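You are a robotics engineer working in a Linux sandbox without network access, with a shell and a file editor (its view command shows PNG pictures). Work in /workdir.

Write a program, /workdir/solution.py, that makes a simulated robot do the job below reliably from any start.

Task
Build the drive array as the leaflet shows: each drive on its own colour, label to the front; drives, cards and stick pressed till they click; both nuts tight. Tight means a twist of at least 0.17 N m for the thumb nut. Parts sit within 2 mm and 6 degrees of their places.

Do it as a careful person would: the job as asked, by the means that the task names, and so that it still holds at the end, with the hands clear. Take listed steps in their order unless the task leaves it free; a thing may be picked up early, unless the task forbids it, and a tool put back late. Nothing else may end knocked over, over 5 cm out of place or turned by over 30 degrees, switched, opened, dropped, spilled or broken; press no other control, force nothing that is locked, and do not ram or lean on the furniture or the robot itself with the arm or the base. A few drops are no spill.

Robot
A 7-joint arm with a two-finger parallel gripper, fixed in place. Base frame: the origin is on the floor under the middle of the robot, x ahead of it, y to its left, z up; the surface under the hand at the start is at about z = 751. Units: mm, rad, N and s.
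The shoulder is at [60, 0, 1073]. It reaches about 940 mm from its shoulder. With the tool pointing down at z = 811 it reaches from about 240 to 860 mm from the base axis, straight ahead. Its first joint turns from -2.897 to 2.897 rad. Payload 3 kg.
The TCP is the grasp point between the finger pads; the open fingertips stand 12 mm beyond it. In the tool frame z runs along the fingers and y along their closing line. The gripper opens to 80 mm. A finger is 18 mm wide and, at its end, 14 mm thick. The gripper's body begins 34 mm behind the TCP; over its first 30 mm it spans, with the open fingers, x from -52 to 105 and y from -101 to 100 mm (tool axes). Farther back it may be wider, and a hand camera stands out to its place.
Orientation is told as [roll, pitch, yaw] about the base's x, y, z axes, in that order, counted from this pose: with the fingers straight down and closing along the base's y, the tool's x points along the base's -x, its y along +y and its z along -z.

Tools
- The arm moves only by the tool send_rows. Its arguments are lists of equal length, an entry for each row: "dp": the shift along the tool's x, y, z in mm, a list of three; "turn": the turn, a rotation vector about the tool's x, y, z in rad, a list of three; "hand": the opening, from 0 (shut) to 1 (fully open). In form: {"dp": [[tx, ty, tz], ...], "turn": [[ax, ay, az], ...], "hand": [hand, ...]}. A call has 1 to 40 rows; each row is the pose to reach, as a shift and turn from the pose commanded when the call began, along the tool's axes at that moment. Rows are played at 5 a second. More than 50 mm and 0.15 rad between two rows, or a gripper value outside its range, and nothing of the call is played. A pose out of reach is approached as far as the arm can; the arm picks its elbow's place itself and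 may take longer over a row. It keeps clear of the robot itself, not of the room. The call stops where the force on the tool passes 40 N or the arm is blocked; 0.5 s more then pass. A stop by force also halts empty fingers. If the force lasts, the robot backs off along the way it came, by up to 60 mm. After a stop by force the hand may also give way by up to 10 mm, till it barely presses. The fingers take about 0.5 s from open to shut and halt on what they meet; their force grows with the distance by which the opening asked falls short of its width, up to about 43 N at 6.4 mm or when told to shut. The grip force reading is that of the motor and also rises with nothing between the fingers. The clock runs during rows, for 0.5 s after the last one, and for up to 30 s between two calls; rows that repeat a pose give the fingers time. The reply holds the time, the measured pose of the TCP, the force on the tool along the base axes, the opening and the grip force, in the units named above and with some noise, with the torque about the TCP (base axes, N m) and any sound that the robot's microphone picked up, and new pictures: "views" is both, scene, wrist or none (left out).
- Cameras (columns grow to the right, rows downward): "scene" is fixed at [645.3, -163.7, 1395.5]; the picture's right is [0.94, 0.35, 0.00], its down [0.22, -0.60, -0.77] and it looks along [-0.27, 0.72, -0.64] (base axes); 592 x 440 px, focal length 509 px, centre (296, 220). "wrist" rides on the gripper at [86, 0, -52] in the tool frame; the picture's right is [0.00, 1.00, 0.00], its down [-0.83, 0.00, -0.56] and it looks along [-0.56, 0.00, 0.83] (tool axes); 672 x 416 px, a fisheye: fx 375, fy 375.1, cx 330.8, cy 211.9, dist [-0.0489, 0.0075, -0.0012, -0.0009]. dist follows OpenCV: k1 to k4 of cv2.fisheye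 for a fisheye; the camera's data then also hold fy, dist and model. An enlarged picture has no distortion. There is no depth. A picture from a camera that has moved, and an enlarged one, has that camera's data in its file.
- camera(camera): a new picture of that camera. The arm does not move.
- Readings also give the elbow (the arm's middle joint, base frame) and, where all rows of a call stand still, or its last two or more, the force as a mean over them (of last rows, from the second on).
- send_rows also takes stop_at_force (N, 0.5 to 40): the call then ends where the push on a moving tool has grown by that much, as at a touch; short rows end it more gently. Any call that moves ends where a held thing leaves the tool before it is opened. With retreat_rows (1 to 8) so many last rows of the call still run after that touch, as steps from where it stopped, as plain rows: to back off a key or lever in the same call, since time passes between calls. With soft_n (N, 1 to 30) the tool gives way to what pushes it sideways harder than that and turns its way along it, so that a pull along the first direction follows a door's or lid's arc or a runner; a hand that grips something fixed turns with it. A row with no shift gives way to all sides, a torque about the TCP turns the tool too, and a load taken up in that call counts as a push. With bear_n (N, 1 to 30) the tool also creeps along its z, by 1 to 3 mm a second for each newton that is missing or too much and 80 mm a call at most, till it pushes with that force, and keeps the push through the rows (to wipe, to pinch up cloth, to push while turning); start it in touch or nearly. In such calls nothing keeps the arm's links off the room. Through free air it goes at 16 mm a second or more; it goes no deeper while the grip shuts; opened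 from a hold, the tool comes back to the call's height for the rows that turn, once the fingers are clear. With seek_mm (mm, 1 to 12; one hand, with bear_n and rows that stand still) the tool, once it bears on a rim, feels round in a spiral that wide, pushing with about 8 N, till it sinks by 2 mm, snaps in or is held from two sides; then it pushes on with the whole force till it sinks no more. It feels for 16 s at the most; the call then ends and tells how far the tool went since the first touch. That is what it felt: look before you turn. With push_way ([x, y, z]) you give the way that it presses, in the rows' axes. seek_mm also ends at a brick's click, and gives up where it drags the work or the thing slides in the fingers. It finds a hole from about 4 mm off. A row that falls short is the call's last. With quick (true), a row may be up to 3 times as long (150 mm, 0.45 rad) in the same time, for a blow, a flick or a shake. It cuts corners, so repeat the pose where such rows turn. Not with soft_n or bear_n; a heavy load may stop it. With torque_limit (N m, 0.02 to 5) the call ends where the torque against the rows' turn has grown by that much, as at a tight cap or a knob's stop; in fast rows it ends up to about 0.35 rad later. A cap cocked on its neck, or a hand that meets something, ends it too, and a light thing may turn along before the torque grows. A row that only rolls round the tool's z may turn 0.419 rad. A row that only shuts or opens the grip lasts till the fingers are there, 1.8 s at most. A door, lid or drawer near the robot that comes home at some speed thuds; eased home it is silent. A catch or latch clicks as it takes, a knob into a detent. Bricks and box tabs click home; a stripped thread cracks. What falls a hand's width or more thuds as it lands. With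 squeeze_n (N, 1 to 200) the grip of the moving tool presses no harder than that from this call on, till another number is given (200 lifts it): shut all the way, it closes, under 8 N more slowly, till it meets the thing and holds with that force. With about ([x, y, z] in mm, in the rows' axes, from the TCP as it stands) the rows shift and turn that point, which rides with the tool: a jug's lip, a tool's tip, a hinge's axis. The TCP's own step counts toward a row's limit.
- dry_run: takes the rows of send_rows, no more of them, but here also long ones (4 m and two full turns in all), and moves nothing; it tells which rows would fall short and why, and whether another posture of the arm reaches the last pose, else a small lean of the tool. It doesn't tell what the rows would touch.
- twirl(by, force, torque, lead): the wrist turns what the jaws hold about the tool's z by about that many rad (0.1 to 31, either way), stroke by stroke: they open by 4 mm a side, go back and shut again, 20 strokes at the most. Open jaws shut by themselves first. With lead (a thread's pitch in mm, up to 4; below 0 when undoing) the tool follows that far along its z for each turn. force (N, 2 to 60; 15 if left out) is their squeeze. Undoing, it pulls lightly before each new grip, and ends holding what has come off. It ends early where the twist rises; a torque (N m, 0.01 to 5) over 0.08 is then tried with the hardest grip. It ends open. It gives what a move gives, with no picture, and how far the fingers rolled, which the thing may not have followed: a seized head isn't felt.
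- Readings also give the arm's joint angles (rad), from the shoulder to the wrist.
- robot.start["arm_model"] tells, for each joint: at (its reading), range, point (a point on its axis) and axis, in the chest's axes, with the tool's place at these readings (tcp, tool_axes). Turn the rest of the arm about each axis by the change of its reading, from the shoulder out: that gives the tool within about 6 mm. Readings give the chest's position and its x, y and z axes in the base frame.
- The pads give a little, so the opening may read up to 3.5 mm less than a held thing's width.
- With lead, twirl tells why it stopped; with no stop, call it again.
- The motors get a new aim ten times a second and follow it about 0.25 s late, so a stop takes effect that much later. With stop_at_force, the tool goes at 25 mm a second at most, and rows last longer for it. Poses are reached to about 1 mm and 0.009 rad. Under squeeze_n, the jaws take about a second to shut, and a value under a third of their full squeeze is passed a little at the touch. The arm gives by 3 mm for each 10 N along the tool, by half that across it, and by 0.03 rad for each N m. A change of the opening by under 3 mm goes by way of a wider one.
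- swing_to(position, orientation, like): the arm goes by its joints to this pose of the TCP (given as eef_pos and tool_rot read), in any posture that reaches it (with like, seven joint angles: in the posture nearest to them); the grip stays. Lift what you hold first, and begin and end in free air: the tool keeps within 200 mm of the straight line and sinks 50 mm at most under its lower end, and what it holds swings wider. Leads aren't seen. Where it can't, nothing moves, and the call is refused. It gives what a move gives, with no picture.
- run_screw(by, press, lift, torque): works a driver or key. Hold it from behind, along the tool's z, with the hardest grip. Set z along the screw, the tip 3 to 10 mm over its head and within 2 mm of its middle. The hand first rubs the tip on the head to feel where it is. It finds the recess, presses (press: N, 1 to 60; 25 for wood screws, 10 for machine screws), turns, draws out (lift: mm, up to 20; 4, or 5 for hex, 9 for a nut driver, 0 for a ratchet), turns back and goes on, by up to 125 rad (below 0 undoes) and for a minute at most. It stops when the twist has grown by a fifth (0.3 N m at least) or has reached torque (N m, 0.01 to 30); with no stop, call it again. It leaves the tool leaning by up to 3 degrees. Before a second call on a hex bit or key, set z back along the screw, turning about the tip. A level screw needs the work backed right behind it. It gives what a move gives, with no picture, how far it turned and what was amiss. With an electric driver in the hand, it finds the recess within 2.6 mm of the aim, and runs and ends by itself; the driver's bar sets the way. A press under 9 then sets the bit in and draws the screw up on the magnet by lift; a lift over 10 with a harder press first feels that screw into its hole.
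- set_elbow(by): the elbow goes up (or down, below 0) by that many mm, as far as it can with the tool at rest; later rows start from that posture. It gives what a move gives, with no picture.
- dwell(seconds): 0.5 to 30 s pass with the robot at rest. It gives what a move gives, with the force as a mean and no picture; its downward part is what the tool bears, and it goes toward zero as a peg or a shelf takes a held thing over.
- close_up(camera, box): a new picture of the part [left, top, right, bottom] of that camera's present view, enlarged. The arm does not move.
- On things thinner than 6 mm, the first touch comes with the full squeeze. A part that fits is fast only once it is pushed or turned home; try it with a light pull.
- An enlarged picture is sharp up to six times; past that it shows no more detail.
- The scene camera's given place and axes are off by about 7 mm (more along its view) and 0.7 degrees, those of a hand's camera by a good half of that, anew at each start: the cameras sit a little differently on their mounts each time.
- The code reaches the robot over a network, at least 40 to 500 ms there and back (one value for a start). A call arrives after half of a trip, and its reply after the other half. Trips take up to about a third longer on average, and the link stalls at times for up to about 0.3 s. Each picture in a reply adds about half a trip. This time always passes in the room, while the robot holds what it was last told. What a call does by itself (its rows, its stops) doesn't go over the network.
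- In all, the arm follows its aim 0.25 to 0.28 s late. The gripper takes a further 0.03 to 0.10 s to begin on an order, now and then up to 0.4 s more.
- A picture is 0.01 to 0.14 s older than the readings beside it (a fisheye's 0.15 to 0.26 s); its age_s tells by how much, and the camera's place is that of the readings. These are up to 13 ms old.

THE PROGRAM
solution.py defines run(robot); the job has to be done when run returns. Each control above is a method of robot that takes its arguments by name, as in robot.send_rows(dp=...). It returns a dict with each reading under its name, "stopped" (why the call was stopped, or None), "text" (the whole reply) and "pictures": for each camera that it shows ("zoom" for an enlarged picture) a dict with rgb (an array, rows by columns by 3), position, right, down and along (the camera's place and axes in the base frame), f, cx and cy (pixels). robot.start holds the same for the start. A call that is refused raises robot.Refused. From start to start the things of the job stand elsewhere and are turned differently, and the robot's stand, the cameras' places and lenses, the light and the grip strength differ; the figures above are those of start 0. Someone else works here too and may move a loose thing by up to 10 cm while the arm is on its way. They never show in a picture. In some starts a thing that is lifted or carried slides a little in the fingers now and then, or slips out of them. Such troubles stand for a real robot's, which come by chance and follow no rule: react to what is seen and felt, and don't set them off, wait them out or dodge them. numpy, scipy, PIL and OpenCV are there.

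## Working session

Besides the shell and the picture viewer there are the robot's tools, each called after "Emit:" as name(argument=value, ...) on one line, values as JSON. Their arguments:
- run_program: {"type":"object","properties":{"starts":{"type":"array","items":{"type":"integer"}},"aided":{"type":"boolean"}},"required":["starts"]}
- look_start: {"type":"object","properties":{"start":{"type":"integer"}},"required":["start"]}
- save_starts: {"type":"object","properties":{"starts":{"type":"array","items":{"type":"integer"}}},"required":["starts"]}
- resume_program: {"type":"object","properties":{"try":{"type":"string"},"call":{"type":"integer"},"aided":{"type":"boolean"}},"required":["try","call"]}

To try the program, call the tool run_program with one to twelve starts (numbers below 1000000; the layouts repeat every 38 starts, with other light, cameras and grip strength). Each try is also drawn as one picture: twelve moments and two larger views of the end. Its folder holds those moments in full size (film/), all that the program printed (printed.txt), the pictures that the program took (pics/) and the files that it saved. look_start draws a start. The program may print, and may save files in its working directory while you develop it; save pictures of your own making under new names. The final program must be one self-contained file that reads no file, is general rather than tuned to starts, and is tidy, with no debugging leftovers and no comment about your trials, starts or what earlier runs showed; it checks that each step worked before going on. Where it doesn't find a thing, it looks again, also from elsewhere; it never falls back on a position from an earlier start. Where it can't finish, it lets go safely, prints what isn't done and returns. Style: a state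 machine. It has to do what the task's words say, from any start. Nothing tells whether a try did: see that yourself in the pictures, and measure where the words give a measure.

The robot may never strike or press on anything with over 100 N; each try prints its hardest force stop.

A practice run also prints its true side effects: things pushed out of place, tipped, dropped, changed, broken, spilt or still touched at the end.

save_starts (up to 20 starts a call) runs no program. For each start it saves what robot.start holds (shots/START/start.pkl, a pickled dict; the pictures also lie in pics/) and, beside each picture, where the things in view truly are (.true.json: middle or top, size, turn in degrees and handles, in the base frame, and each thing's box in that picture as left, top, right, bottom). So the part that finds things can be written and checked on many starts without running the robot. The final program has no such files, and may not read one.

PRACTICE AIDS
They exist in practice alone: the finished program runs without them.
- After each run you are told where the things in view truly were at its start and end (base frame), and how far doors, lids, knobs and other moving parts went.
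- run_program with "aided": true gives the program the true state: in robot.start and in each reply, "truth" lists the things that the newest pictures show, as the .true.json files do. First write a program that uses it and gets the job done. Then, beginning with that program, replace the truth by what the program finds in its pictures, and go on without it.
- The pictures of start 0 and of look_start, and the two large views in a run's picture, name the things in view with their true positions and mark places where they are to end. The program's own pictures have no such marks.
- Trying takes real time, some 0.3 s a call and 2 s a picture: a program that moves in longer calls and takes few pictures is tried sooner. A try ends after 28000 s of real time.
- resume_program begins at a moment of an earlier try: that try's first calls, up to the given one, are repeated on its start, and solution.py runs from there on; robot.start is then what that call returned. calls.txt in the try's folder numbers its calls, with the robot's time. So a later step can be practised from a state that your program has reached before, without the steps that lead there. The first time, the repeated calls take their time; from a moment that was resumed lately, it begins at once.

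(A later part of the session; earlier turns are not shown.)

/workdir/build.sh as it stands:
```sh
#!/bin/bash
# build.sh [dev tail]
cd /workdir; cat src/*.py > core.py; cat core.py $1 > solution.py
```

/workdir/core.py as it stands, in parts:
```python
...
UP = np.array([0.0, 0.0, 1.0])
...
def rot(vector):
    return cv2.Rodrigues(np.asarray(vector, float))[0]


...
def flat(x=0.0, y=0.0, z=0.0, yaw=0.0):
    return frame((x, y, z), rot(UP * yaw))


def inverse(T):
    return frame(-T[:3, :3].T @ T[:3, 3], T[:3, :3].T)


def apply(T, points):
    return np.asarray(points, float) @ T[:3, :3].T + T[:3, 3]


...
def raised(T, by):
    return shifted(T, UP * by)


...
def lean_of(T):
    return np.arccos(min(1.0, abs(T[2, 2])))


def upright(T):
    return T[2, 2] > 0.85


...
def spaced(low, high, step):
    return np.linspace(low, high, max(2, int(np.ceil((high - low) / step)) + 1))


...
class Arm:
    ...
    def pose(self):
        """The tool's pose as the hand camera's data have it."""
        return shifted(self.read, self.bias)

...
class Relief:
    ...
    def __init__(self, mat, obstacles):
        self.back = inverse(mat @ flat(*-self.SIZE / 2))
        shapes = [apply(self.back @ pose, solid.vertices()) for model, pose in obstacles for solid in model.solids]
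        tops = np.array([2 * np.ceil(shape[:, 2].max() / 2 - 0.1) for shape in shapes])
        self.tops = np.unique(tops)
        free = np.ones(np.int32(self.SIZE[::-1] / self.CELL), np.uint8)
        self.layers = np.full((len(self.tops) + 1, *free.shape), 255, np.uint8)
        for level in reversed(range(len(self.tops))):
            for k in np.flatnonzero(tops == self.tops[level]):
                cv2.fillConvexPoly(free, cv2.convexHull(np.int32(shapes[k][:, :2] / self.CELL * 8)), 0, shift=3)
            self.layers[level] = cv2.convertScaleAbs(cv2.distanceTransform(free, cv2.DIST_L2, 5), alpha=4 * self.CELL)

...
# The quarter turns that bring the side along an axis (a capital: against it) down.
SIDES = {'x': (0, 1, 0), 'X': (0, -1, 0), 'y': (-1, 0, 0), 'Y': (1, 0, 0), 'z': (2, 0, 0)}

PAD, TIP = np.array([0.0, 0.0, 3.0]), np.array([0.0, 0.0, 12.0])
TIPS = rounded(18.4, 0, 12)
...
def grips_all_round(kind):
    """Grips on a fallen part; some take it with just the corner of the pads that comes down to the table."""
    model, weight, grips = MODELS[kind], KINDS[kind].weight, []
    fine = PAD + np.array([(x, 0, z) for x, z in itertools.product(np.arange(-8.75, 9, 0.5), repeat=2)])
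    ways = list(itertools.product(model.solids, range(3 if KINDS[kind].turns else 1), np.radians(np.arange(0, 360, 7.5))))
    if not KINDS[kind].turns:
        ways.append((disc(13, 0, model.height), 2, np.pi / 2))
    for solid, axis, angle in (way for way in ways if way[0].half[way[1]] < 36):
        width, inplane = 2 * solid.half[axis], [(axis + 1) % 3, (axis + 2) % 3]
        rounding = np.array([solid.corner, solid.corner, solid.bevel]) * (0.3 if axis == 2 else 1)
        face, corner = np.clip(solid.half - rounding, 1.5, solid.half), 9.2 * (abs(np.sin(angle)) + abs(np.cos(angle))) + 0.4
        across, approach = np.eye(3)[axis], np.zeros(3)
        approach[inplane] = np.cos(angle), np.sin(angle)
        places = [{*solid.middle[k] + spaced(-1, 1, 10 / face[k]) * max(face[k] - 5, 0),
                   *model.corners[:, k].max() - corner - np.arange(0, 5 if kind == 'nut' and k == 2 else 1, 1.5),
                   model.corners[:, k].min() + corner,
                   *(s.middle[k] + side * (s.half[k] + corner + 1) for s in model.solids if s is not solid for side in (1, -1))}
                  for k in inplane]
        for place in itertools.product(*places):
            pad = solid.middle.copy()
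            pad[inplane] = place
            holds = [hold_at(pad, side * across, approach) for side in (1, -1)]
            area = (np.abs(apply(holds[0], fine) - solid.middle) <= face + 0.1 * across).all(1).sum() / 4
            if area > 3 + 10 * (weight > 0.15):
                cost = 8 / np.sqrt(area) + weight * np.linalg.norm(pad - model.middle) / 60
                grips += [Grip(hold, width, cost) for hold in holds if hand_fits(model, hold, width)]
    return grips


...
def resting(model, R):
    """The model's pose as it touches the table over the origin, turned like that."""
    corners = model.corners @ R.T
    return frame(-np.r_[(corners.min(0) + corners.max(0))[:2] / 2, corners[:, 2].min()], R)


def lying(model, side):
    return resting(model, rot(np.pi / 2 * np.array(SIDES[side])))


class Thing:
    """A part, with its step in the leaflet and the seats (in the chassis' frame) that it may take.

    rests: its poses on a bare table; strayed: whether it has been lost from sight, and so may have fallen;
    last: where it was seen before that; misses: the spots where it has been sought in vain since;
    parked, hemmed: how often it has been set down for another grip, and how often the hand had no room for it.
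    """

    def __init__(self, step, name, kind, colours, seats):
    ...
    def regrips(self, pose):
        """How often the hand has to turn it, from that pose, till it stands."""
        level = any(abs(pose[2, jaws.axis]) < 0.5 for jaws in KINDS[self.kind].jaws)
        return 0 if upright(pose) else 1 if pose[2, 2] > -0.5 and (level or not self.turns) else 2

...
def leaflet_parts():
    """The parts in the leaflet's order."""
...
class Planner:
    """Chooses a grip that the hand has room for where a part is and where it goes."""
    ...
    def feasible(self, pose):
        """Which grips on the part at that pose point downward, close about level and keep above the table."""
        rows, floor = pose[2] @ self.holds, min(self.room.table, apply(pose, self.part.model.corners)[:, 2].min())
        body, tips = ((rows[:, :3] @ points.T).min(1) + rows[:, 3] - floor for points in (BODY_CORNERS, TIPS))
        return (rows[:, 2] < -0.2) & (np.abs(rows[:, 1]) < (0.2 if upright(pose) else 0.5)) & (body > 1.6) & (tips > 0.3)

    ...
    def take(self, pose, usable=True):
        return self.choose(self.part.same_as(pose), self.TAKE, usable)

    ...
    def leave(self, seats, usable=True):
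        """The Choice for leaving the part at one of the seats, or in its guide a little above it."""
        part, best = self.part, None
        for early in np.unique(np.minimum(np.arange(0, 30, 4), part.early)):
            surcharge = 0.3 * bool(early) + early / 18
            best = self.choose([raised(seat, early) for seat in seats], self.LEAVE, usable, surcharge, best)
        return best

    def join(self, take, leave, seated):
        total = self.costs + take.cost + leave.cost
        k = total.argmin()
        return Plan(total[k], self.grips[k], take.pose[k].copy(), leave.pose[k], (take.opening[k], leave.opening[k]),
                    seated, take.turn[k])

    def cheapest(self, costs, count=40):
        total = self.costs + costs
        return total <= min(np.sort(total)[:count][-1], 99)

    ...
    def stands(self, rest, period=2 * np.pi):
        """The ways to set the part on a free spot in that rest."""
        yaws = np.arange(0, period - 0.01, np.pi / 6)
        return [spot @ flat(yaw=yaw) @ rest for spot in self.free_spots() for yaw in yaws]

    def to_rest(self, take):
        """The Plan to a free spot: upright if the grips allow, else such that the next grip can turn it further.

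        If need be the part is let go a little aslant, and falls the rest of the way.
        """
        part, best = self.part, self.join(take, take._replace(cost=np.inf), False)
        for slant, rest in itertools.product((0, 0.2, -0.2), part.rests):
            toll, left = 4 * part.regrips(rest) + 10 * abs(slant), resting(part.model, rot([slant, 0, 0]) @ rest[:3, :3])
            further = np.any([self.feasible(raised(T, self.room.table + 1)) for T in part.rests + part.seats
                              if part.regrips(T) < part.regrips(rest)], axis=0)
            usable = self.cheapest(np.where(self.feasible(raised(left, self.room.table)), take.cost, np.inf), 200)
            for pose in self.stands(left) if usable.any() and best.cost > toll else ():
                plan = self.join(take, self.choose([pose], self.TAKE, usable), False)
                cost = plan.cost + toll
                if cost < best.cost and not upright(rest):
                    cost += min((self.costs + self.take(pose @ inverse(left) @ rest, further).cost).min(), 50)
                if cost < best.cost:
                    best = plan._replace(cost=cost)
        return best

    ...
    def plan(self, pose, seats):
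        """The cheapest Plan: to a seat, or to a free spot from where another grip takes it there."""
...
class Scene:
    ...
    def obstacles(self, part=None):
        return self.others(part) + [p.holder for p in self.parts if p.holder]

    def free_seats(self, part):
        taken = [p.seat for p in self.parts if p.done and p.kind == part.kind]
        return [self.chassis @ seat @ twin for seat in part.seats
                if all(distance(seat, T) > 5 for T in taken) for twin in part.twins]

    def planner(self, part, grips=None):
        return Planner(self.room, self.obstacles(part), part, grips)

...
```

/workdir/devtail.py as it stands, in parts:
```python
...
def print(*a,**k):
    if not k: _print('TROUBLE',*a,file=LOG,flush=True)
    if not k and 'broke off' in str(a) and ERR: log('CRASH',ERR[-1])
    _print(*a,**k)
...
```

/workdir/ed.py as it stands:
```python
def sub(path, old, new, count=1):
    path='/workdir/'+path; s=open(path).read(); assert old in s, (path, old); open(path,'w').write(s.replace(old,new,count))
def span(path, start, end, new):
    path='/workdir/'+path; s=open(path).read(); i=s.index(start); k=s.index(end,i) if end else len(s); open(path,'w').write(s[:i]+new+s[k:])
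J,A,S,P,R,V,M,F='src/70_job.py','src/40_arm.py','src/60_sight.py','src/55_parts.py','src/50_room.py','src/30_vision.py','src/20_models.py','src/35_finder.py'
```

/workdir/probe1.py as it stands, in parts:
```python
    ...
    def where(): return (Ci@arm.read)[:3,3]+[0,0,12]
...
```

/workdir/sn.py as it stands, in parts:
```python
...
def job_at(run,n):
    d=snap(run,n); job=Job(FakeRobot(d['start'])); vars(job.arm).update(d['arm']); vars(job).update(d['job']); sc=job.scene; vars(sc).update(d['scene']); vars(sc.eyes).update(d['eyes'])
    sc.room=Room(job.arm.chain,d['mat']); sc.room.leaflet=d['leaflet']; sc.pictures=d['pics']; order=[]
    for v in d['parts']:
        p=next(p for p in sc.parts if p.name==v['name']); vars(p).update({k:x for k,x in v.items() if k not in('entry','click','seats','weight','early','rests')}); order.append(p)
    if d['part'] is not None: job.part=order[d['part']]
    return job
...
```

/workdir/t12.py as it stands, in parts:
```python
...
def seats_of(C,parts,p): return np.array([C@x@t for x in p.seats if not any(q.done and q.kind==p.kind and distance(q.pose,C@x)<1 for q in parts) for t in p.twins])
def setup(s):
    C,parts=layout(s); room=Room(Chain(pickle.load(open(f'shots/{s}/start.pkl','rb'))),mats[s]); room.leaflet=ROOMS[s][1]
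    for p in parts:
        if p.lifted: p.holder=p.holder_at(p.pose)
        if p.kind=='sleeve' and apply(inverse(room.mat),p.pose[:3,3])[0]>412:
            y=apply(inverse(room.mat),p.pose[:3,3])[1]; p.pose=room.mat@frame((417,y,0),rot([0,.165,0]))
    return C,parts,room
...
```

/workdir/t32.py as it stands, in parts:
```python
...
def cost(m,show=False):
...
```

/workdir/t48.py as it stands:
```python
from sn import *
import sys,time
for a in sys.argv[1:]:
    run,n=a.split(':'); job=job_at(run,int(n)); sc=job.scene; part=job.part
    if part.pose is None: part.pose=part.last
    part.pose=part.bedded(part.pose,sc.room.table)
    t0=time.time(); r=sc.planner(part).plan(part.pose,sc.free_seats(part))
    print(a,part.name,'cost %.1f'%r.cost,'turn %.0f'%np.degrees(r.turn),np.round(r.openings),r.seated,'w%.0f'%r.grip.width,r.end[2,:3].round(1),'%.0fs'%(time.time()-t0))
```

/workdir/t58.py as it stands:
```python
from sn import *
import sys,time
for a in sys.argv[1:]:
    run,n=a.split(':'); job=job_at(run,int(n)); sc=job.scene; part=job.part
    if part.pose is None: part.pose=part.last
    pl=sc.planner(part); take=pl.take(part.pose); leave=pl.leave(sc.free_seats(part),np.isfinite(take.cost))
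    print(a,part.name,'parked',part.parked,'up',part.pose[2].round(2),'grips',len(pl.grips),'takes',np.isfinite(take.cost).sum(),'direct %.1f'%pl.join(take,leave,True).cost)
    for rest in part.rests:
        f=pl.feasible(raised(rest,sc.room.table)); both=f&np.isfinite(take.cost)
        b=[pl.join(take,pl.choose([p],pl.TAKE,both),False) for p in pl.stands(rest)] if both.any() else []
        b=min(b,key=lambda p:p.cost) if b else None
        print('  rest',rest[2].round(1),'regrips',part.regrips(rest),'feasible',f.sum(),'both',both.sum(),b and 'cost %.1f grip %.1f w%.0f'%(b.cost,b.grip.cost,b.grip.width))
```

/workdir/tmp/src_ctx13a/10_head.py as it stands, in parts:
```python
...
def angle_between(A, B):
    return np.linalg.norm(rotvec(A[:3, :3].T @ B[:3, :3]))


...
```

```bash
cd /workdir && cat src/20_models.py | sed -n 95,244p
```

```text
        edges = np.array(edges, float).reshape(-1, 4, 3)
        self.points, self.spans, source = cut(edges[:, 0], edges[:, 1], step)
        self.normals = edges[source, 2:]

    def seen_edges(self, eye):
        """Middles and spans of the edge pieces that an eye in the model's frame can see."""
        facing = np.einsum('nkj,nj->nk', self.normals, unit(eye - self.points)).max(1) > 0.03
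        points, spans = [self.points[facing]], [self.spans[facing]]
        for vertices in self.curved:
            along = unit(vertices.mean(0) - eye)
            side = unit(np.cross(along, [0.3, 0.5, 0.1]))
            v = (vertices - eye) @ np.array([side, np.cross(along, side), along]).T
            hull = vertices[cv2.convexHull(np.float32(v[:, :2] / v[:, 2:] * 1e3), returnPoints=False)[:, 0]]
            p, s, _ = cut(hull, np.roll(hull, -1, 0), self.step)
            points.append(p)
            spans.append(s)
        points, spans = np.vstack(points), np.vstack(spans)
        hidden = np.any([s.hides(eye, points, -0.25) for s in self.solids], axis=0)
        return points[~hidden], spans[~hidden]


class Group:
    """Several (model, pose) pairs, seen as one model."""
    step = 5.0

    def __init__(self, members):
        self.members = members
        self.corners = np.vstack([apply(pose, model.corners) for model, pose in members])
        self.middle = self.corners.mean(0)
        self.radius = np.linalg.norm(self.corners - self.middle, axis=1).max()

    def seen_edges(self, eye):
        seen = []
        for model, pose in self.members:
            points, spans = model.seen_edges(apply(inverse(pose), eye))
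            points = apply(pose, points)
            hidden = hidden_by([(m.solids, T) for m, T in self.members if T is not pose], eye, points)
            seen.append((points[~hidden], spans[~hidden] @ pose[:3, :3].T))
        return tuple(np.vstack(v) for v in zip(*seen))


def hidden_by(screens, eye, points):
    """Which points the (solids, pose) pairs hide from the eye."""
    hidden = np.zeros(points.shape[:-1], bool)
    for solids, pose in screens:
        back = inverse(pose)
        origin, local = apply(back, eye), apply(back, points)
        for solid in solids:
            hidden |= solid.hides(origin, local, 0.6)
    return hidden


TABLE, MAT, TABLE_END = 752.0, np.array([820.0, 400.0]), 417.0
LEAFLET, LEAFLET_UP = (420.0, 297.0), np.array([0, -0.5, 0.866])
BOARD, POST_X, POST_TOP = 14.0, 43.2, 148.0
NUT_PITCH, THREAD = 1.0, 5.8
BAYS = {'red': -36.0, 'yellow': -12.0, 'green': 12.0, 'blue': 36.0}


def chassis_model():
    sockets = [(8.1, 74.3, 19.1, -108, 24), (8.7, 77.1, 22.1, -72, 0), (17.1, 9.4, 25.4, 95, -48)]
    frames = [(22.4, 38.8, 22, -107.3, -37.6), (29.8, 64.8, 24, 79.5, 14.5), (10.8, 64.8, 24, 110.4, 14.5),
              (23.8, 99, 18, -40.8, 0), (23.8, 99, 18, 40.8, 0)]
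    pads = [(53.9, 12.9, 20, 0, y) for y in BAYS.values()]
    solids = [Solid(250, 132, 0, BOARD - 0.5)] + [disc(6, BOARD, POST_TOP, x) for x in (-POST_X, POST_X)]
    solids += [Solid(sx, sy, BOARD, z, x, y) for sx, sy, z, x, y in sockets + frames + pads]
    edges = [e for figure in sockets + pads for e in loop(rounded(*figure))]
    edges += [e for y in BAYS.values() for e in loop(rounded(44, 2.9, 20.1, 0, y))]
    return Model(solids, edges, solids[1:3], step=7)


def comb_model():
    """The origin lies under the hole, and the teeth point along +x; the grooves flare at the top."""
    back, tip, ahead = -7.7, 12.3, np.array([1.0, 0, 0])
    body = Solid(tip - back, 96, 0, 60, (tip + back) / 2)
    edges = [e for e in block_edges(body) if e[0][2] != e[1][2]]
    for floor, half, z, normal in ((5.5, 7.55, 60, UP), (7.8, 5.2, 0, -UP)):
        grooves = [p for y in BAYS.values() for p in ((tip, y - half), (floor, y - half), (floor, y + half), (tip, y + half))]
        figure = np.array([(x, y, z) for x, y in [(back, -48), (tip, -48), *grooves, (tip, 48), (back, 48)]])
        edges += [(a, b, normal, unit(np.cross(b - a, UP))) for a, b, _, _ in loop(figure)] + loop(circle(7.2, z), normal)
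    for y, side in itertools.product(BAYS.values(), (1, -1)):
        knee = (tip, y + 5.2 * side, 53.3)
        edges += [(knee, end, ahead, ahead) for end in ((tip, y + 5.2 * side, 0), (tip, y + 7.55 * side, 60))]
    return Model([body], edges)


def memory_model():
    """Either side has a gold strip and four chips."""
    board = Solid(1.4, 68, 0, 30)
    edges = block_edges(board)
    for normal in np.array([(1.0, 0, 0), (-1.0, 0, 0)]):
        edges.append((0.7 * normal + (0, -34, 5.4), 0.7 * normal + (0, 34, 5.4), normal, normal))
        for y in (-24, -8, 8, 24):
            edges += loop(np.roll(rounded(11, 11.7, 0, y, 17.15), 1, axis=1) + 1.9 * normal, normal)
    return Model([board, Solid(3.8, 59, 11.3, 23)], edges)


def card_model():
    """The heat sink is on the -x side."""
    board, tab, sink = Solid(1.6, 91.7, 8, 64), Solid(1.6, 70, 0, 8), Solid(8.2, 32, 19, 45, -4.9)
    fins = [(np.array([-9, y, 19]), np.array([-9, y, 45]), [-1, 0, 0], [0, np.sign(y), 0]) for y in (-16, 16)]
    return Model([board, tab, sink], block_edges(board) + fins)


def drive_model():
    """The label is on the -y side."""
    body, cap = Solid(69.4, 9.2, 0, 100), Solid(69.8, 9.6, 100, 110, corner=1.9, bevel=0.8)
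    return Model([body, cap], [e for e in block_edges(body) if min(e[0][2], e[1][2]) < 99], [cap])


def plate_model():
    sheet, handle = Solid(106, 99.4, 0, 4), Solid(14, 60, 4, 20, corner=2, bevel=1)
    holes = [e for x in (-POST_X, POST_X) for e in loop(circle(7.5, 4, x))]
    rims = loop(rounded(106, 99.4, 4)) + loop(rounded(106, 99.4, 0), -UP)
    return Model([sheet, handle], rims + holes, [handle], step=7)


def leaflet_model():
    """The sheet's outline; the origin is in the middle of its foot, and its face looks along +y."""
    x, top = LEAFLET[0] / 2, LEAFLET[1] * LEAFLET_UP
    figure = np.array([(-x, 0, 0), (x, 0, 0), top + (x, 0, 0), top - (x, 0, 0)])
    return Model([Solid(2 * x, 1, -2, -1)], loop(figure, np.cross(LEAFLET_UP, (1, 0, 0))), step=12)


def block_model(*size):
    body = Solid(*size)
    return Model([body], block_edges(body))


def curved_model(solids, edges=()):
    return Model(solids, edges, solids, step=3)


MODELS = {
    'mat': Model([Solid(*MAT, -1, 0)], loop(rounded(*MAT, 0)), step=15),
    'leaflet': leaflet_model(),
    'chassis': chassis_model(),
    'battery': curved_model([Solid(17.8, 33.5, 0, 42, corner=3.6, bevel=1)], loop(rounded(11.5, 26.5, 41.8, corner=2))),
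    'memory': memory_model(),
    'card': card_model(),
    'filter': block_model(6, 59.7, 0, 60),
    'stick': curved_model([Solid(18, 8, 12, 48.2, corner=2.8, bevel=2.5), Solid(12, 4.5, 0, 12.5)]),
    'fan': block_model(24.8, 59.7, 0, 60),
    'comb': comb_model(),
    'sleeve': curved_model([disc(15, 0, 57)], loop(circle(14.4, 57)) + loop(circle(7, 57))),
    'drive': drive_model(),
    'plate': plate_model(),
    'nut': curved_model([disc(24, 10, 20), disc(13, 0, 10)], loop(circle(6.5, 20))),
}
```

```bash
cd /workdir && cp -r src tmp/src_ctx14a && ./build.sh && time python3 t58.py 042_start86:241; grep -n "battery" runs/042_start86/log.txt | head -40; grep -n "plan " runs/042_start86/log.txt | head -20
```

```text
042_start86:241 purple battery parked 1 up [ -1.    -0.     0.   760.94] grips 10300 takes 434 direct inf
  rest [0. 0. 1. 0.] regrips 0 feasible 1658 both 0 None
  rest [ 0.  -1.   0.  16.8] regrips 1 feasible 1458 both 0 None
  rest [-1.   0.   0.   8.9] regrips 1 feasible 350 both 217 cost 0.6 grip 0.6 w34
  rest [ 0.  0. -1. 42.] regrips 2 feasible 1658 both 0 None
6:   at purple battery [447.8 161.6 752. ] r[  -2.3    1.3 -161.8] 
31:   at purple battery [447.8 161.6 752. ] r[  -2.3    1.3 -161.8] 
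74:#142 pic46 locate purple battery (508s)
75:    fit 11 loose battery q0.93 [88] d [-0.5 -0.2  0. ] r[ 0.3  0.1 -1.8]  s0.24
76:    fit 12 loose battery q0.85 [88, 88] d [-0.2 -0.1  0.1] r[0.3 0.3 0.1]  s0.19
77:    fit 13 loose battery q0.81 [88] d [-0.1 -0.   0.1] r[-0.   0.2  0.1]  s0.24
84:    HELD #157 lift purple cache battery [ 0.4  0.1 -0.2  0.  -0.3]
85:    fit 14 held battery q0.87 [84, 48] d [-0.4 -0.1 -0.2] r[0.  0.  0.1] nom q0.87 [-0.4 -0.1 -0.2] SURE s0.12
86:    HELD #162 carry purple cache battery [ 0.3  0.5 -0.6  4.   0. ]
87:    TRUTH #163 carry purple cache battery [247. 396. 761.] -177.0 90
89:DROPPED purple battery swing 0.5 tilt0.00 search
92:   at purple battery [246.8 416.7 760.9] r[ 67.5  70.4 -67.5] 
109:#184 pic57 locate purple battery (619s)
110:    fit 16 study battery q0.92 [73, 108, 111] d [-0.3 -0.1 41.5] r[179.8   0.1   0.9] -> mid [247.5 396.2 761. ] z[ 1.    0.   -0.01] s0.15
111:    fit 17 loose battery q0.86 [109] d [-0.3 -0.3  0.2] r[  -0.9   -0.8 -179.9]  s0.13
112:    fit 18 loose battery q0.96 [109, 72] d [-0. -0.  0.] r[-0.1 -0.  -0. ]  s0.05
113:    fit 19 loose battery q1.00 [72] d [ 0.   0.1 -0.3] r[ 0.2 -0.  -0. ]  s0.20
118:    TRUTH #208 pick purple cache battery [247. 397. 761.] -14.0 90
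121:    HELD #209 lift purple cache battery [ -0.5  -0.4  -0.1  90.  -69.1]
122:    HELD #211 lift purple cache battery [ -0.5  -0.4  -0.2  90.  -67.1]
123:    fit 20 held battery q0.98 [23, 15] d [-0.6 -0.1 -0.1] r[ 0. -0.  0.] nom q0.98 [-0.6 -0.1 -0.1] SURE s0.29
125:    HELD #213 carry purple cache battery [ -0.5  -0.2   0.6  90.  -65.1]
126:    HELD #214 carry purple cache battery [-0.3  0.6  0.5 90.  59.7]
128:    HELD #215 examine purple cache battery [ 0.1  0.3  0.8 90.  61.8]
130:    fit 21 held battery q0.94 [23, 76] d [-0.6 -0.2 -0. ] r[0.  0.7 0.1] nom q0.93 [-0.4 -0.2  0.1] SURE s0.15
132:    HELD #218 park purple cache battery [-0.  -0.2  0.8 90.  81.2]
134:    HELD #219 park purple cache battery [-0.7  0.1 -0.  90.  71.3]
136:    HELD #220 park purple cache battery [ 0.1 -0.   0.4 90.  73.3]
138:    HELD #221 park purple cache battery [-0.4  0.5  0.5 90.  69.3]
140:    HELD #222 park purple cache battery [-0.1 -0.1  0.1 90.  77.3]
142:    HELD #223 park purple cache battery [-0.1 -0.4  0.1 90.  -6.2]
144:#224 pic66 locate purple battery (749s)
145:    fit 22 study battery q0.90 [74, 110, 108] d [-0.2  0.3  1.4] r[0.2 0.4 0.2] -> mid [467.4 100.2 761. ] z[ 1.   -0.   -0.01] s0.24
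146:    fit 23 loose battery q0.92 [110] d [-0.2  0.2 -0.1] r[  0.6   0.2 179.8]  s0.12
147:    fit 24 loose battery q0.83 [109, 74] d [ 0.   0.3 -0.2] r[ 0. -0.  0.]  s0.06
148:    fit 25 loose battery q1.00 [74] d [-0.   0.2 -0.3] r[-0.1  0.   0. ]  s0.14
154:    TRUTH #249 pick purple cache battery [467. 100. 761.] 91.0 90
157:    HELD #250 lift purple cache battery [  0.2  -0.2  -0.8  90.  -17.1]
158:    HELD #251 lift purple cache battery [ 0.  -0.2 -0.7 90.   4.3]
159:    fit 26 held battery q1.00 [44, 26] d [-0.5 -0.  -0.6] r[ 0.1 -0.2 -0.1] nom q1.00 [-0.5 -0.  -0.6] SURE s0.18
52:    plan 2.2 w68 lean7 pad [ 0.   0.  25.5] [80. 76.] True z14   
78:    plan 3.4 w34 lean14 pad [ 0.   0.  40.5] [47.5 41.5] True z18   
114:    plan 6.1 w34 lean83 pad [-1.8  0.   6. ] [47.5 47.5] False z9 FALLEN [-1. -0. -0.]>[-1.  0.  0.]  
149:    plan 5.2 w34 lean75 pad [-2.8  0.  21. ] [47.5 47.5] False z9 FALLEN [-1. -0.  0.]>[-1.  0.  0.]  
184:    plan 5.2 w34 lean75 pad [-2.8  0.  21. ] [47.5 47.5] False z9 FALLEN [-1.  0. -0.]>[-1.  0.  0.]  
218:    plan 5.2 w34 lean75 pad [-2.8  0.  21. ] [47.5 47.5] False z9 FALLEN [-1.  0. -0.]>[-1.  0.  0.]  
254:    plan 5.2 w34 lean75 pad [-2.8  0.  21. ] [47.5 47.5] False z9 FALLEN [-1. -0. -0.]>[-1.  0.  0.]  
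292:    plan 5.2 w34 lean75 pad [-2.8  0.  21. ] [47.5 47.5] False z9 FALLEN [-1.  0. -0.]>[-1.  0.  0.]  
326:    plan 5.2 w34 lean75 pad [-2.8  0.  21. ] [47.5 47.5] False z9 FALLEN [-1. -0. -0.]>[-1.  0.  0.]  
361:    plan 5.2 w34 lean75 pad [-2.8  0.  21. ] [47.5 47.5] False z9 FALLEN [-1. -0. -0.]>[-1.  0.  0.]  
394:    plan 5.2 w34 lean75 pad [-2.8  0.  21. ] [47.5 47.5] False z9 FALLEN [-1. -0. -0.]>[-1.  0.  0.]  
426:    plan 5.2 w34 lean75 pad [-2.8  0.  21. ] [47.5 47.5] False z9 FALLEN [-1. -0. -0.]>[-1.  0.  0.]  
461:    plan 5.2 w34 lean75 pad [-2.8  0.  21. ] [47.5 47.5] False z9 FALLEN [-1. -0. -0.]>[-1.  0.  0.]  
496:    plan 5.2 w34 lean75 pad [-2.8  0.  21. ] [47.5 47.5] False z9 FALLEN [-1. -0.  0.]>[-1.  0.  0.]  
697:    plan 0.1 w60 lean0 pad [ 0.  0. 36.] [73.7 67.7] True z14   
725:    plan 0.6 w8 lean0 pad [ 2.5  0.  31. ] [22. 16.] True z14   
753:    plan 1.2 w60 lean21 pad [-8.4  0.  44. ] [73.7 67.7] True z14   
780:    plan 4.1 w20 lean7 pad [  2.3 -33.   44. ] [34.  25.5] True z34   
916:    plan 3.0 w20 lean21 pad [ 2.3 44.  36. ] [34. 28.] True z14   
1030:    plan 2.4 w20 lean21 pad [ 2.3 44.  36. ] [34. 28.] True z14   
real	0m9.849s
user	0m9.996s
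sys	0m0.361s
```

```bash
cd /workdir && cat > tmp/e1.py <<'EOF'
from ed import *
span(P,"        places = [{*solid.middle[k] + spaced(-1, 1, 10 / face[k])","        for place in itertools.product(*places):","""        places = []
        for k in inplane:
            ends = corner + np.arange(0, {('nut', 2): 5, ('battery', 0): 4}.get((kind, k), 1), 1.5)
            beside = [s.middle[k] + side * (s.half[k] + corner + 1) for s in model.solids if s is not solid
                      for side in (1, -1)]
            places.append({*solid.middle[k] + spaced(-1, 1, 10 / face[k]) * max(face[k] - 5, 0), *beside,
                           *model.corners[:, k].max() - ends, *model.corners[:, k].min() + ends})
""")
span(P,"        for slant, rest in itertools.product((0, 0.2, -0.2), part.rests):","            usable = self.cheapest(np.where(self.feasible(raised(left","""        ends = part.rests if upright(part.rests[0]) else part.seats
        for slant, rest in itertools.product(0.2 * np.vstack([0 * UP, np.eye(3)[:2], -np.eye(3)[:2]]), part.rests):
            toll, left = 4 * part.regrips(rest) + 10 * np.abs(slant).max(), resting(part.model, rot(slant) @ rest[:3, :3])
            further = np.any([self.feasible(raised(T, self.room.table + 1)) for T in ends
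                              if part.regrips(T) < part.regrips(rest)], axis=0)
""")
EOF
python3 tmp/e1.py 2>&1 || PYTHONPATH=. python3 tmp/e1.py; ./build.sh; time python3 t58.py 042_start86:241; time python3 t48.py 042_start86:241
```

```text
042_start86:241 purple battery parked 1 up [ -1.    -0.     0.   760.94] grips 15580 takes 1134 direct inf
  rest [0. 0. 1. 0.] regrips 0 feasible 2266 both 0 None
  rest [ 0.  -1.   0.  16.8] regrips 1 feasible 1970 both 2 cost 2.4 grip 0.8 w42
  rest [-1.   0.   0.   8.9] regrips 1 feasible 1022 both 567 cost 0.6 grip 0.6 w34
  rest [ 0.  0. -1. 42.] regrips 2 feasible 2266 both 0 None
042_start86:241 purple battery cost 2.9 turn 0 [48. 48.] False w34 [-0.2  0.   1. ] 13s
real	0m14.885s
user	0m15.596s
sys	0m0.455s

real	0m13.423s
user	0m16.851s
sys	0m0.257s
```

```bash
cd /workdir && cat > t64.py <<'EOF'
from sn import *
job=job_at('042_start86',241); sc=job.scene; part=job.part
pl=sc.planner(part)
L=raised(part.rests[2],sc.room.table); U=raised(part.rests[0],sc.room.table)
for name,T in (('lying',L),('up',U)):
    f=pl.feasible(T)&(np.abs(pl.widths-33.5)<1); tools=T@pl.holds[f]
    lean=np.round(np.degrees(np.arccos(-tools[:,2,2]))*np.sign(tools[:,2,0]))
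    for l in np.unique(lean):
        pads=apply(inverse(T),(tools[lean==l]@np.r_[PAD,1])[:,:3]); print(name,l,(lean==l).sum(),pads.min(0),pads.max(0))
EOF
python3 t64.py
```

```text
lying -30.0 28 [-7.07  0.    6.  ] [-5.57  0.   36.  ]
lying -23.0 42 [-6.52  0.    6.  ] [-3.52  0.   36.  ]
lying -15.0 42 [-5.77  0.    6.  ] [-2.77  0.   36.  ]
lying -8.0 42 [-4.82  0.    6.  ] [-1.82  0.   36.  ]
lying -0.0 42 [-3.7  0.   6. ] [-0.7  0.  36. ]
lying 8.0 42 [-4.82  0.    6.  ] [-1.82  0.   36.  ]
lying 15.0 42 [-5.77  0.    6.  ] [-2.77  0.   36.  ]
lying 23.0 42 [-6.52  0.    6.  ] [-3.52  0.   36.  ]
lying 30.0 42 [-7.07  0.    6.  ] [-4.07  0.   36.  ]
lying 38.0 42 [-7.4  0.   6. ] [-4.4  0.  36. ]
lying 45.0 42 [-7.51  0.    6.  ] [-4.51  0.   36.  ]
lying 52.0 28 [-7.4  0.   6. ] [-5.9  0.  36. ]
up -38.0 54 [-7.4  0.  28.5] [ 7.4  0.  36. ]
up -30.0 90 [-7.07  0.   13.5 ] [ 7.07  0.   36.  ]
up -23.0 54 [-6.52  0.   12.42] [ 6.52  0.   36.  ]
up -22.0 54 [-6.52  0.   12.42] [ 6.52  0.   36.  ]
up -15.0 108 [-5.77  0.   11.67] [ 5.77  0.   36.  ]
up -8.0 54 [-4.82  0.   10.72] [ 4.82  0.   36.  ]
up -7.0 54 [-4.82  0.   10.72] [ 4.82  0.   36.  ]
up 0.0 108 [-3.7  0.   9.6] [ 3.7  0.  36. ]
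up 7.0 54 [-4.82  0.   10.72] [ 4.82  0.   36.  ]
up 8.0 54 [-4.82  0.   10.72] [ 4.82  0.   36.  ]
up 15.0 108 [-5.77  0.   11.67] [ 5.77  0.   36.  ]
up 22.0 54 [-6.52  0.   12.42] [ 6.52  0.   36.  ]
up 23.0 54 [-6.52  0.   12.42] [ 6.52  0.   36.  ]
up 30.0 108 [-7.07  0.   12.97] [ 7.07  0.   36.  ]
up 38.0 108 [-7.4  0.  13.3] [ 7.4  0.  36. ]
up 45.0 108 [-7.51  0.   13.41] [ 7.51  0.   36.  ]
up 52.0 72 [-7.4  0.  21. ] [ 7.4  0.  36. ]
up 60.0 54 [-7.07  0.   28.5 ] [ 7.07  0.   36.  ]
up 68.0 18 [-6.52  0.   36.  ] [ 6.52  0.   36.  ]
```

```bash
cd /workdir && (time python3 t28.py 1 battery 4) > tmp/o1 2>&1 & cd /workdir && (time python3 t28.py 2 battery,nut 2) > tmp/o2 2>&1; wait; cat tmp/o1 tmp/o2
```

```text
battery 15580 10.5s
   17 r382 y>y 5.3(g0.5) w42 22/22 10s | y>U 0.7(g0.6) w17 -30/59 5s
   19 r424 y>y 5.5(g0.5) w42 -15/-14 8s | y>U 0.9(g0.6) w17 -30/59 6s
   37 r338 y>y 5.1(g0.5) w42 22/22 9s | y>U 2.7(g0.6) w17 -14/63 10s
   5 r337 y>U 0.6(g0.6) w17 -30/59 5s
   11 r404 x>U 1.1(g0.8) w33 -22/67 4s
   20 r412 x>U 5.6(g0.9) w33 -15/63 10s
   17 r402 x>x 5.3(g0.5) w42 15/14 8s | x>U 1.1(g0.8) w33 -22/67 3s
   29 r468 x>U 1.5(g0.8) w33 -22/67 3s
   20 r501 z>z 9.1(g0.6) w33 14/14 19s | z>y 8.4(g0.7) w17 67/-11 25s | y>U 0.8(g0.7) w17 -30/59 5s
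   31 r504 z>y 8.4(g0.6) w17 -37/41 31s | y>U 1.1(g0.6) w17 -30/59 5s
   11 r434 z>y 6.3(g0.7) w17 -37/52 14s | y>U 1.0(g0.6) w17 -30/59 6s
   17 r320 z>y 8.8(g0.7) w17 52/-26 21s | y>U 2.1(g0.6) w17 -22/67 10s

real	3m57.045s
user	3m34.682s
sys	0m3.459s
battery 15580 9.1s
   31 r527 y>U 3.0(g0.6) w17 -14/63 15s
   9 r446 y>U 4.0(g0.6) w17 -7/71 12s
   25 r293 x>x 5.5(g0.6) w42 37/37 8s | x>U 1.2(g0.8) w33 -22/67 3s
   25 r357 x>U 1.1(g0.8) w33 -22/67 4s
   8 r286 z>y 7.0(g0.7) w17 59/-29 12s | y>U 0.9(g0.7) w17 52/-37 4s
   17 r383 z>y 7.6(g0.7) w17 -30/59 17s | y>U 1.2(g0.6) w17 -22/67 3s
nut 2786 4.6s
   18 r644 y>U 5.1(g1.9) w24 -22/56 13s
   32 r333 y>U 4.5(g1.8) w24 45/-33 13s
   18 r662 z>z 12.1(g1.6) w24 7/7 57s | z>z 12.1(g1.6) w24 45/45 54s | z>z 12.1(g1.6) w24 45/45 17s
   33 r528 z>z 12.2(g1.7) w24 14/15 20s | z>z 12.1(g1.6) w24 45/45 21s | z>z 12.1(g1.6) w24 45/45 22s

real	5m19.064s
user	6m24.352s
sys	0m1.781s
```

```bash
cd /workdir && cat > t65.py <<'EOF'
from t12 import *
np.set_printoptions(precision=1,suppress=True)
C,parts,room=setup(5); p=[p for p in parts if p.kind=='nut'][0]
p.pose=flat(*p.pose[:2,3],752)@lying(p.model,'z'); pl=Planner(room,obstacles(C,parts,p),p)
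print(p.pose[:3,3],[r[2] for r in p.rests])
for name,T in zip('Uyz',p.rests):
    T=raised(T,752)
    f=pl.feasible(T); tools=T@pl.holds[f]; print(name,f.sum(),p.regrips(T),[ (f&pl.feasible(raised(S,752))).sum() for S in p.rests])
t0=time.time(); r=pl.plan(p.pose,seats_of(C,parts,p)); print(r.cost,r.end[2],r.grip.width,time.time()-t0)
EOF
python3 t65.py; cp core.py tmp/core_new.py; cat tmp/src_ctx14a/*.py > core.py; python3 t65.py; cp tmp/core_new.py core.py
```

```text
[345. 141. 772.] [array([0., 0., 1., 0.]), array([ 0., -1.,  0., 12.]), array([ 0.,  0., -1., 20.])]
U 432 0 [np.int64(432), np.int64(0), np.int64(0)]
y 420 1 [np.int64(0), np.int64(420), np.int64(0)]
z 278 2 [np.int64(0), np.int64(0), np.int64(278)]
12.194426045264219 [  0.   0.  -1. 772.] 24.0 15.800064086914062
[345. 141. 772.] [array([0., 0., 1., 0.]), array([ 0., -1.,  0., 12.]), array([ 0.,  0., -1., 20.])]
U 216 0 [np.int64(216), np.int64(0), np.int64(0)]
y 300 1 [np.int64(0), np.int64(300), np.int64(0)]
z 278 2 [np.int64(0), np.int64(0), np.int64(278)]
10.158353898115683 [  0.   -1.   -0.2 767.7] 13.0 11.157621622085571
```

```bash
cd /workdir && cat > tmp/e1.py <<'EOF'
from ed import *
span(P,"        ends = part.rests if upright(part.rests[0]) else part.seats","            for pose in self.stands(left) if usable","""        slants = 0.2 * np.vstack([0 * UP, np.eye(3)[:2], -np.eye(3)[:2]])
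        ways = [(rest, resting(part.model, rot(slant) @ rest[:3, :3])) for slant in slants for rest in part.rests]
        ends = [left for _, left in ways] + part.seats * (not upright(part.rests[0]))
        suited = [self.feasible(raised(T, self.room.table)) for T in ends]
        for (rest, left), suits in zip(ways, suited):
            toll = 4 * part.regrips(rest) + 10 * angle_between(rest, left)
            further = np.any([fits for T, fits in zip(ends, suited) if part.regrips(T) < part.regrips(rest)], axis=0)
            usable = self.cheapest(np.where(suits, take.cost, np.inf), 200)
""")
EOF
export PYTHONPATH=/workdir; python3 tmp/e1.py; ./build.sh; python3 t65.py; grep -n "def upright" -A3 src/10_head.py
```

```text
73:def upright(T):
74-    return T[2, 2] > 0.85
75-
76-Traceback (most recent call last):
  File "/workdir/t65.py", line 1, in <module>
    from t12 import *
  File "/workdir/t12.py", line 1, in <module>
    from t10 import *
  File "/workdir/t10.py", line 1, in <module>
    from dev import *
  File "/workdir/dev.py", line 1, in <module>
    import pickle,numpy as np,cv2,json,glob
ModuleNotFoundError: No module named 'cv2'
```

```bash
cd /workdir && python3 t65.py;  python3 t48.py 042_start86:241; sed -n '/def to_rest/,/def to_ledge/p' src/55_parts.py
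```

```text
[345. 141. 772.] [array([0., 0., 1., 0.]), array([ 0., -1.,  0., 12.]), array([ 0.,  0., -1., 20.])]
U 432 0 [np.int64(432), np.int64(0), np.int64(0)]
y 420 1 [np.int64(0), np.int64(420), np.int64(0)]
z 278 2 [np.int64(0), np.int64(0), np.int64(278)]
10.97172433096461 [  0.   -1.   -0.2 767.7] 13.0 9.275593996047974
042_start86:241 purple battery cost 2.9 turn 0 [48. 48.] False w34 [-0.2  0.   1. ] 8s
    def to_rest(self, take):
        """The Plan to a free spot: upright if the grips allow, else such that the next grip can turn it further.

        If need be the part is let go a little aslant, and falls the rest of the way.
        """
        part, best = self.part, self.join(take, take._replace(cost=np.inf), False)
        slants = 0.2 * np.vstack([0 * UP, np.eye(3)[:2], -np.eye(3)[:2]])
        ways = [(rest, resting(part.model, rot(slant) @ rest[:3, :3])) for slant in slants for rest in part.rests]
        ends = [left for _, left in ways] + part.seats * (not upright(part.rests[0]))
        suited = [self.feasible(raised(T, self.room.table)) for T in ends]
        for (rest, left), suits in zip(ways, suited):
            toll = 4 * part.regrips(rest) + 10 * angle_between(rest, left)
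            further = np.any([fits for T, fits in zip(ends, suited) if part.regrips(T) < part.regrips(rest)], axis=0)
            usable = self.cheapest(np.where(suits, take.cost, np.inf), 200)
            for pose in self.stands(left) if usable.any() and best.cost > toll else ():
                plan = self.join(take, self.choose([pose], self.TAKE, usable), False)
                cost = plan.cost + toll
                if cost < best.cost and not upright(rest):
                    cost += min((self.costs + self.take(pose @ inverse(left) @ rest, further).cost).min(), 50)
                if cost < best.cost:
                    best = plan._replace(cost=cost)
        return best

    def to_ledge(self, take, leave):
```

```bash
cd /workdir && cat > e1.py <<'EOF'
from ed import *
span(P,"        slants = 0.2 * np.vstack([0 * UP","        ends = [left for _, left in ways]","""        ways = [(rest, resting(part.model, rot(slant) @ rest[:3, :3])) for slant in SLANTS for rest in part.rests
                if rights_itself(part.model, rest, slant)]
""")
sub(P,"class Thing:",'''def rights_itself(model, rest, slant):
    """Whether the model, tipped out of that rest by the turn `slant`, falls back."""
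    corners, middle = apply(rest, model.corners), apply(rest, model.middle)
    return ((corners[corners[:, 2] < 1.5] - middle) @ np.cross(slant, UP)).max() >= 1.3 * middle[2] * slant @ slant


class Thing:''')
sub(P,"PAD, TIP = ","SLANTS = np.array([(0, 0, 0), (0.2, 0, 0), (-0.2, 0, 0), (0, 0.2, 0), (0, -0.2, 0)])\n\nPAD, TIP = ")
sub(P,"'z': (2, 0, 0)}\n\nSLANTS","'z': (2, 0, 0)}\nSLANTS")
EOF
python3 e1.py; ./build.sh; cat > t66.py <<'EOF'
from core import *
for p in leaflet_parts():
    print(p.kind,[(r[2,:3].round().astype(int).tolist(),''.join(str(int(rights_itself(p.model,r,s))) for s in SLANTS)) for r in p.rests])
EOF
python3 t66.py | uniq; python3 t65.py
```

```text
memory [([-1, 0, 0], '11111')]
battery [([0, 0, 1], '11111'), ([0, -1, 0], '11111'), ([-1, 0, 0], '11111'), ([0, 0, -1], '11111')]
card [([-1, 0, 0], '11111'), ([1, 0, 0], '11111')]
filter [([0, 0, 1], '11100'), ([-1, 0, 0], '11111')]
stick [([0, 0, 1], '10000'), ([0, -1, 0], '11111'), ([-1, 0, 0], '11111')]
fan [([0, 0, 1], '11111'), ([-1, 0, 0], '11111')]
comb [([0, 0, 1], '11110'), ([0, -1, 0], '11100'), ([0, 1, 0], '11100'), ([-1, 0, 0], '11111'), ([1, 0, 0], '11111'), ([0, 0, -1], '11110')]
sleeve [([0, 0, 1], '11111'), ([0, -1, 0], '11111')]
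drive [([0, 0, 1], '10011'), ([0, -1, 0], '11111'), ([0, 1, 0], '11111')]
plate [([0, 0, 1], '11111')]
nut [([0, 0, 1], '11111'), ([0, -1, 0], '10111'), ([0, 0, -1], '11111')]
[345. 141. 772.] [array([0., 0., 1., 0.]), array([ 0., -1.,  0., 12.]), array([ 0.,  0., -1., 20.])]
U 432 0 [np.int64(432), np.int64(0), np.int64(0)]
y 420 1 [np.int64(0), np.int64(420), np.int64(0)]
z 278 2 [np.int64(0), np.int64(0), np.int64(278)]
10.97172433096461 [  0.   -1.   -0.2 767.7] 13.0 9.295886516571045
```

```bash
cd /workdir && grep -n "TROUBLE\|locate" runs/042_start86/log.txt | sed -n 14,50p; cat t53.py
```

```text
356:#481 pic125 locate purple battery (1582s)
388:TROUBLE purple battery: no grip takes it to its seat
389:#522 pic134 locate purple battery (1716s)
420:TROUBLE purple battery: no grip takes it to its seat
421:#563 pic143 locate purple battery (1850s)
455:TROUBLE purple battery: no grip takes it to its seat
456:#604 pic152 locate purple battery (1987s)
490:TROUBLE purple battery: no grip takes it to its seat
491:#645 pic161 locate purple battery (2114s)
522:TROUBLE purple battery: no grip takes it to its seat
524:TROUBLE Not done: purple battery, red controller card, dust filter, orange stick, fan, first comb, second comb, first sleeve, second sleeve, green drive, blue drive, yellow drive, red drive, top plate, first thumb nut, second thumb nut
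526:#687 pic170 locate red controller card (2244s)
528:TROUBLE red controller card: the hand has no room for it
548:#712 pic178 locate red controller card (2334s)
551:TROUBLE red controller card: the hand has no room for it
571:#745 pic189 locate red controller card (2475s)
574:TROUBLE red controller card: the hand has no room for it
594:#778 pic200 locate red controller card (2653s)
597:TROUBLE red controller card: the hand has no room for it
617:#811 pic211 locate red controller card (2786s)
620:TROUBLE red controller card: the hand has no room for it
640:#844 pic222 locate red controller card (2904s)
643:TROUBLE red controller card: the hand has no room for it
663:#877 pic233 locate red controller card (3046s)
666:TROUBLE red controller card: the hand has no room for it
686:#911 pic244 locate red controller card (3186s)
689:TROUBLE red controller card: the hand has no room for it
691:TROUBLE Not done: red controller card, dust filter, orange stick, fan, first comb, second comb, first sleeve, second sleeve, green drive, blue drive, yellow drive, red drive, top plate, first thumb nut, second thumb nut
693:#923 pic248 locate dust filter (3264s)
721:#962 pic258 locate orange stick (3355s)
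749:#1002 pic267 locate fan (3442s)
776:#1041 pic277 locate first comb (3567s)
804:#1084 pic288 locate first comb (3792s)
806:TROUBLE first comb: it is not where it was sought
821:#1114 pic298 locate first comb (3952s)
823:TROUBLE first comb: it is not where it was sought
838:#1144 pic308 locate first comb (4195s)
from sn import *
import sys,time
for a in sys.argv[1:]:
    run,n=a.split(':'); job=job_at(run,int(n)); sc=job.scene; part=job.part
    if part.pose is None: part.pose=part.last
    pose=part.pose=part.bedded(part.pose,sc.room.table)
    low=apply(part.pose,part.model.corners)[:,2].min()-sc.room.table
    pl=sc.planner(part); t0=time.time(); take=pl.take(pose); t1=time.time()
    r=pl.to_rest(take); lv=pl.leave(sc.free_seats(part),np.isfinite(take.cost))
    print(a,part.kind,'low %.1f'%low,'grips',len(pl.grips),'take',np.isfinite(take.cost).sum(),'min %.1f'%(take.cost+pl.costs).min(),'to_rest %.1f'%r.cost,r.end[2,:3].round(1),'seat %.1f'%pl.join(take,lv,True).cost,'%.1fs %.0fs'%(t1-t0,time.time()-t1))
```

```bash
cd /workdir && cat > t67.py <<'EOF'
from sn import *
import sys,time
for a in sys.argv[1:]:
    run,n=a.split(':'); job=job_at(run,int(n)); sc=job.scene; part=job.part
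    t0=time.time(); pl=sc.planner(part); t1=time.time(); take=pl.take(part.pose); lv=pl.leave(sc.free_seats(part))
    r=pl.plan(part.pose,sc.free_seats(part)); h=r.grip.hold
    print(a,part.kind,'relief %.2fs'%(t1-t0),len(pl.relief.tops),'takes',np.isfinite(take.cost).sum(),'leaves',np.isfinite(lv.cost).sum(),'plan %.1f'%r.cost,'lean %.0f'%np.degrees(lean_of(h)),apply(h,PAD).round(1),r.openings,'z%.0f'%(r.end[2,3]-sc.room.table),'table',sc.room.table)
    for k in np.argsort(lv.cost+pl.costs)[:6]: print('   ','%.1f %.1f %.1f'%(pl.costs[k],lv.cost[k],take.cost[k]),np.degrees(lean_of(pl.holds[k])).round(),apply(pl.holds[k],PAD).round(1))
EOF
python3 t67.py 042_start86:687
cat > e1.py <<'EOF'
from ed import *
sub(R,"tops = np.array([2 * np.ceil(shape[:, 2].max() / 2 - 0.1) for shape in shapes])","tops = np.array([np.ceil(shape[:, 2].max() - 0.2) for shape in shapes])")
EOF
python3 e1.py; ./build.sh; python3 t67.py 042_start86:687
```

```text
042_start86:687 card relief 2.20s 21 takes 575 leaves 2 plan inf lean 0 [  0.  -41.8  40. ] (np.float64(15.6), np.float64(0.0)) z-752 table 752.0398846804632
    3.6 1.7 inf 21.0 [  0.  -41.8  63. ]
    3.6 1.7 inf 21.0 [  0.  -41.8  63. ]
    3.1 inf 0.1 45.0 [ 0.  41.8 56. ]
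    3.6 inf 0.1 45.0 [ 0.  41.8 59.5]
    4.5 inf 0.1 45.0 [ 0.  41.8 63. ]
    4.9 inf inf 55.0 [ 0.  41.8 63. ]
042_start86:687 card relief 2.25s 26 takes 578 leaves 2 plan inf lean 0 [  0.  -41.8  40. ] (np.float64(15.6), np.float64(0.0)) z-752 table 752.0398846804632
    3.6 1.7 inf 21.0 [  0.  -41.8  63. ]
    3.6 1.7 inf 21.0 [  0.  -41.8  63. ]
    3.1 inf 0.1 45.0 [ 0.  41.8 56. ]
    3.6 inf 0.1 45.0 [ 0.  41.8 59.5]
    4.5 inf 0.1 45.0 [ 0.  41.8 63. ]
    4.9 inf inf 55.0 [ 0.  41.8 63. ]
```

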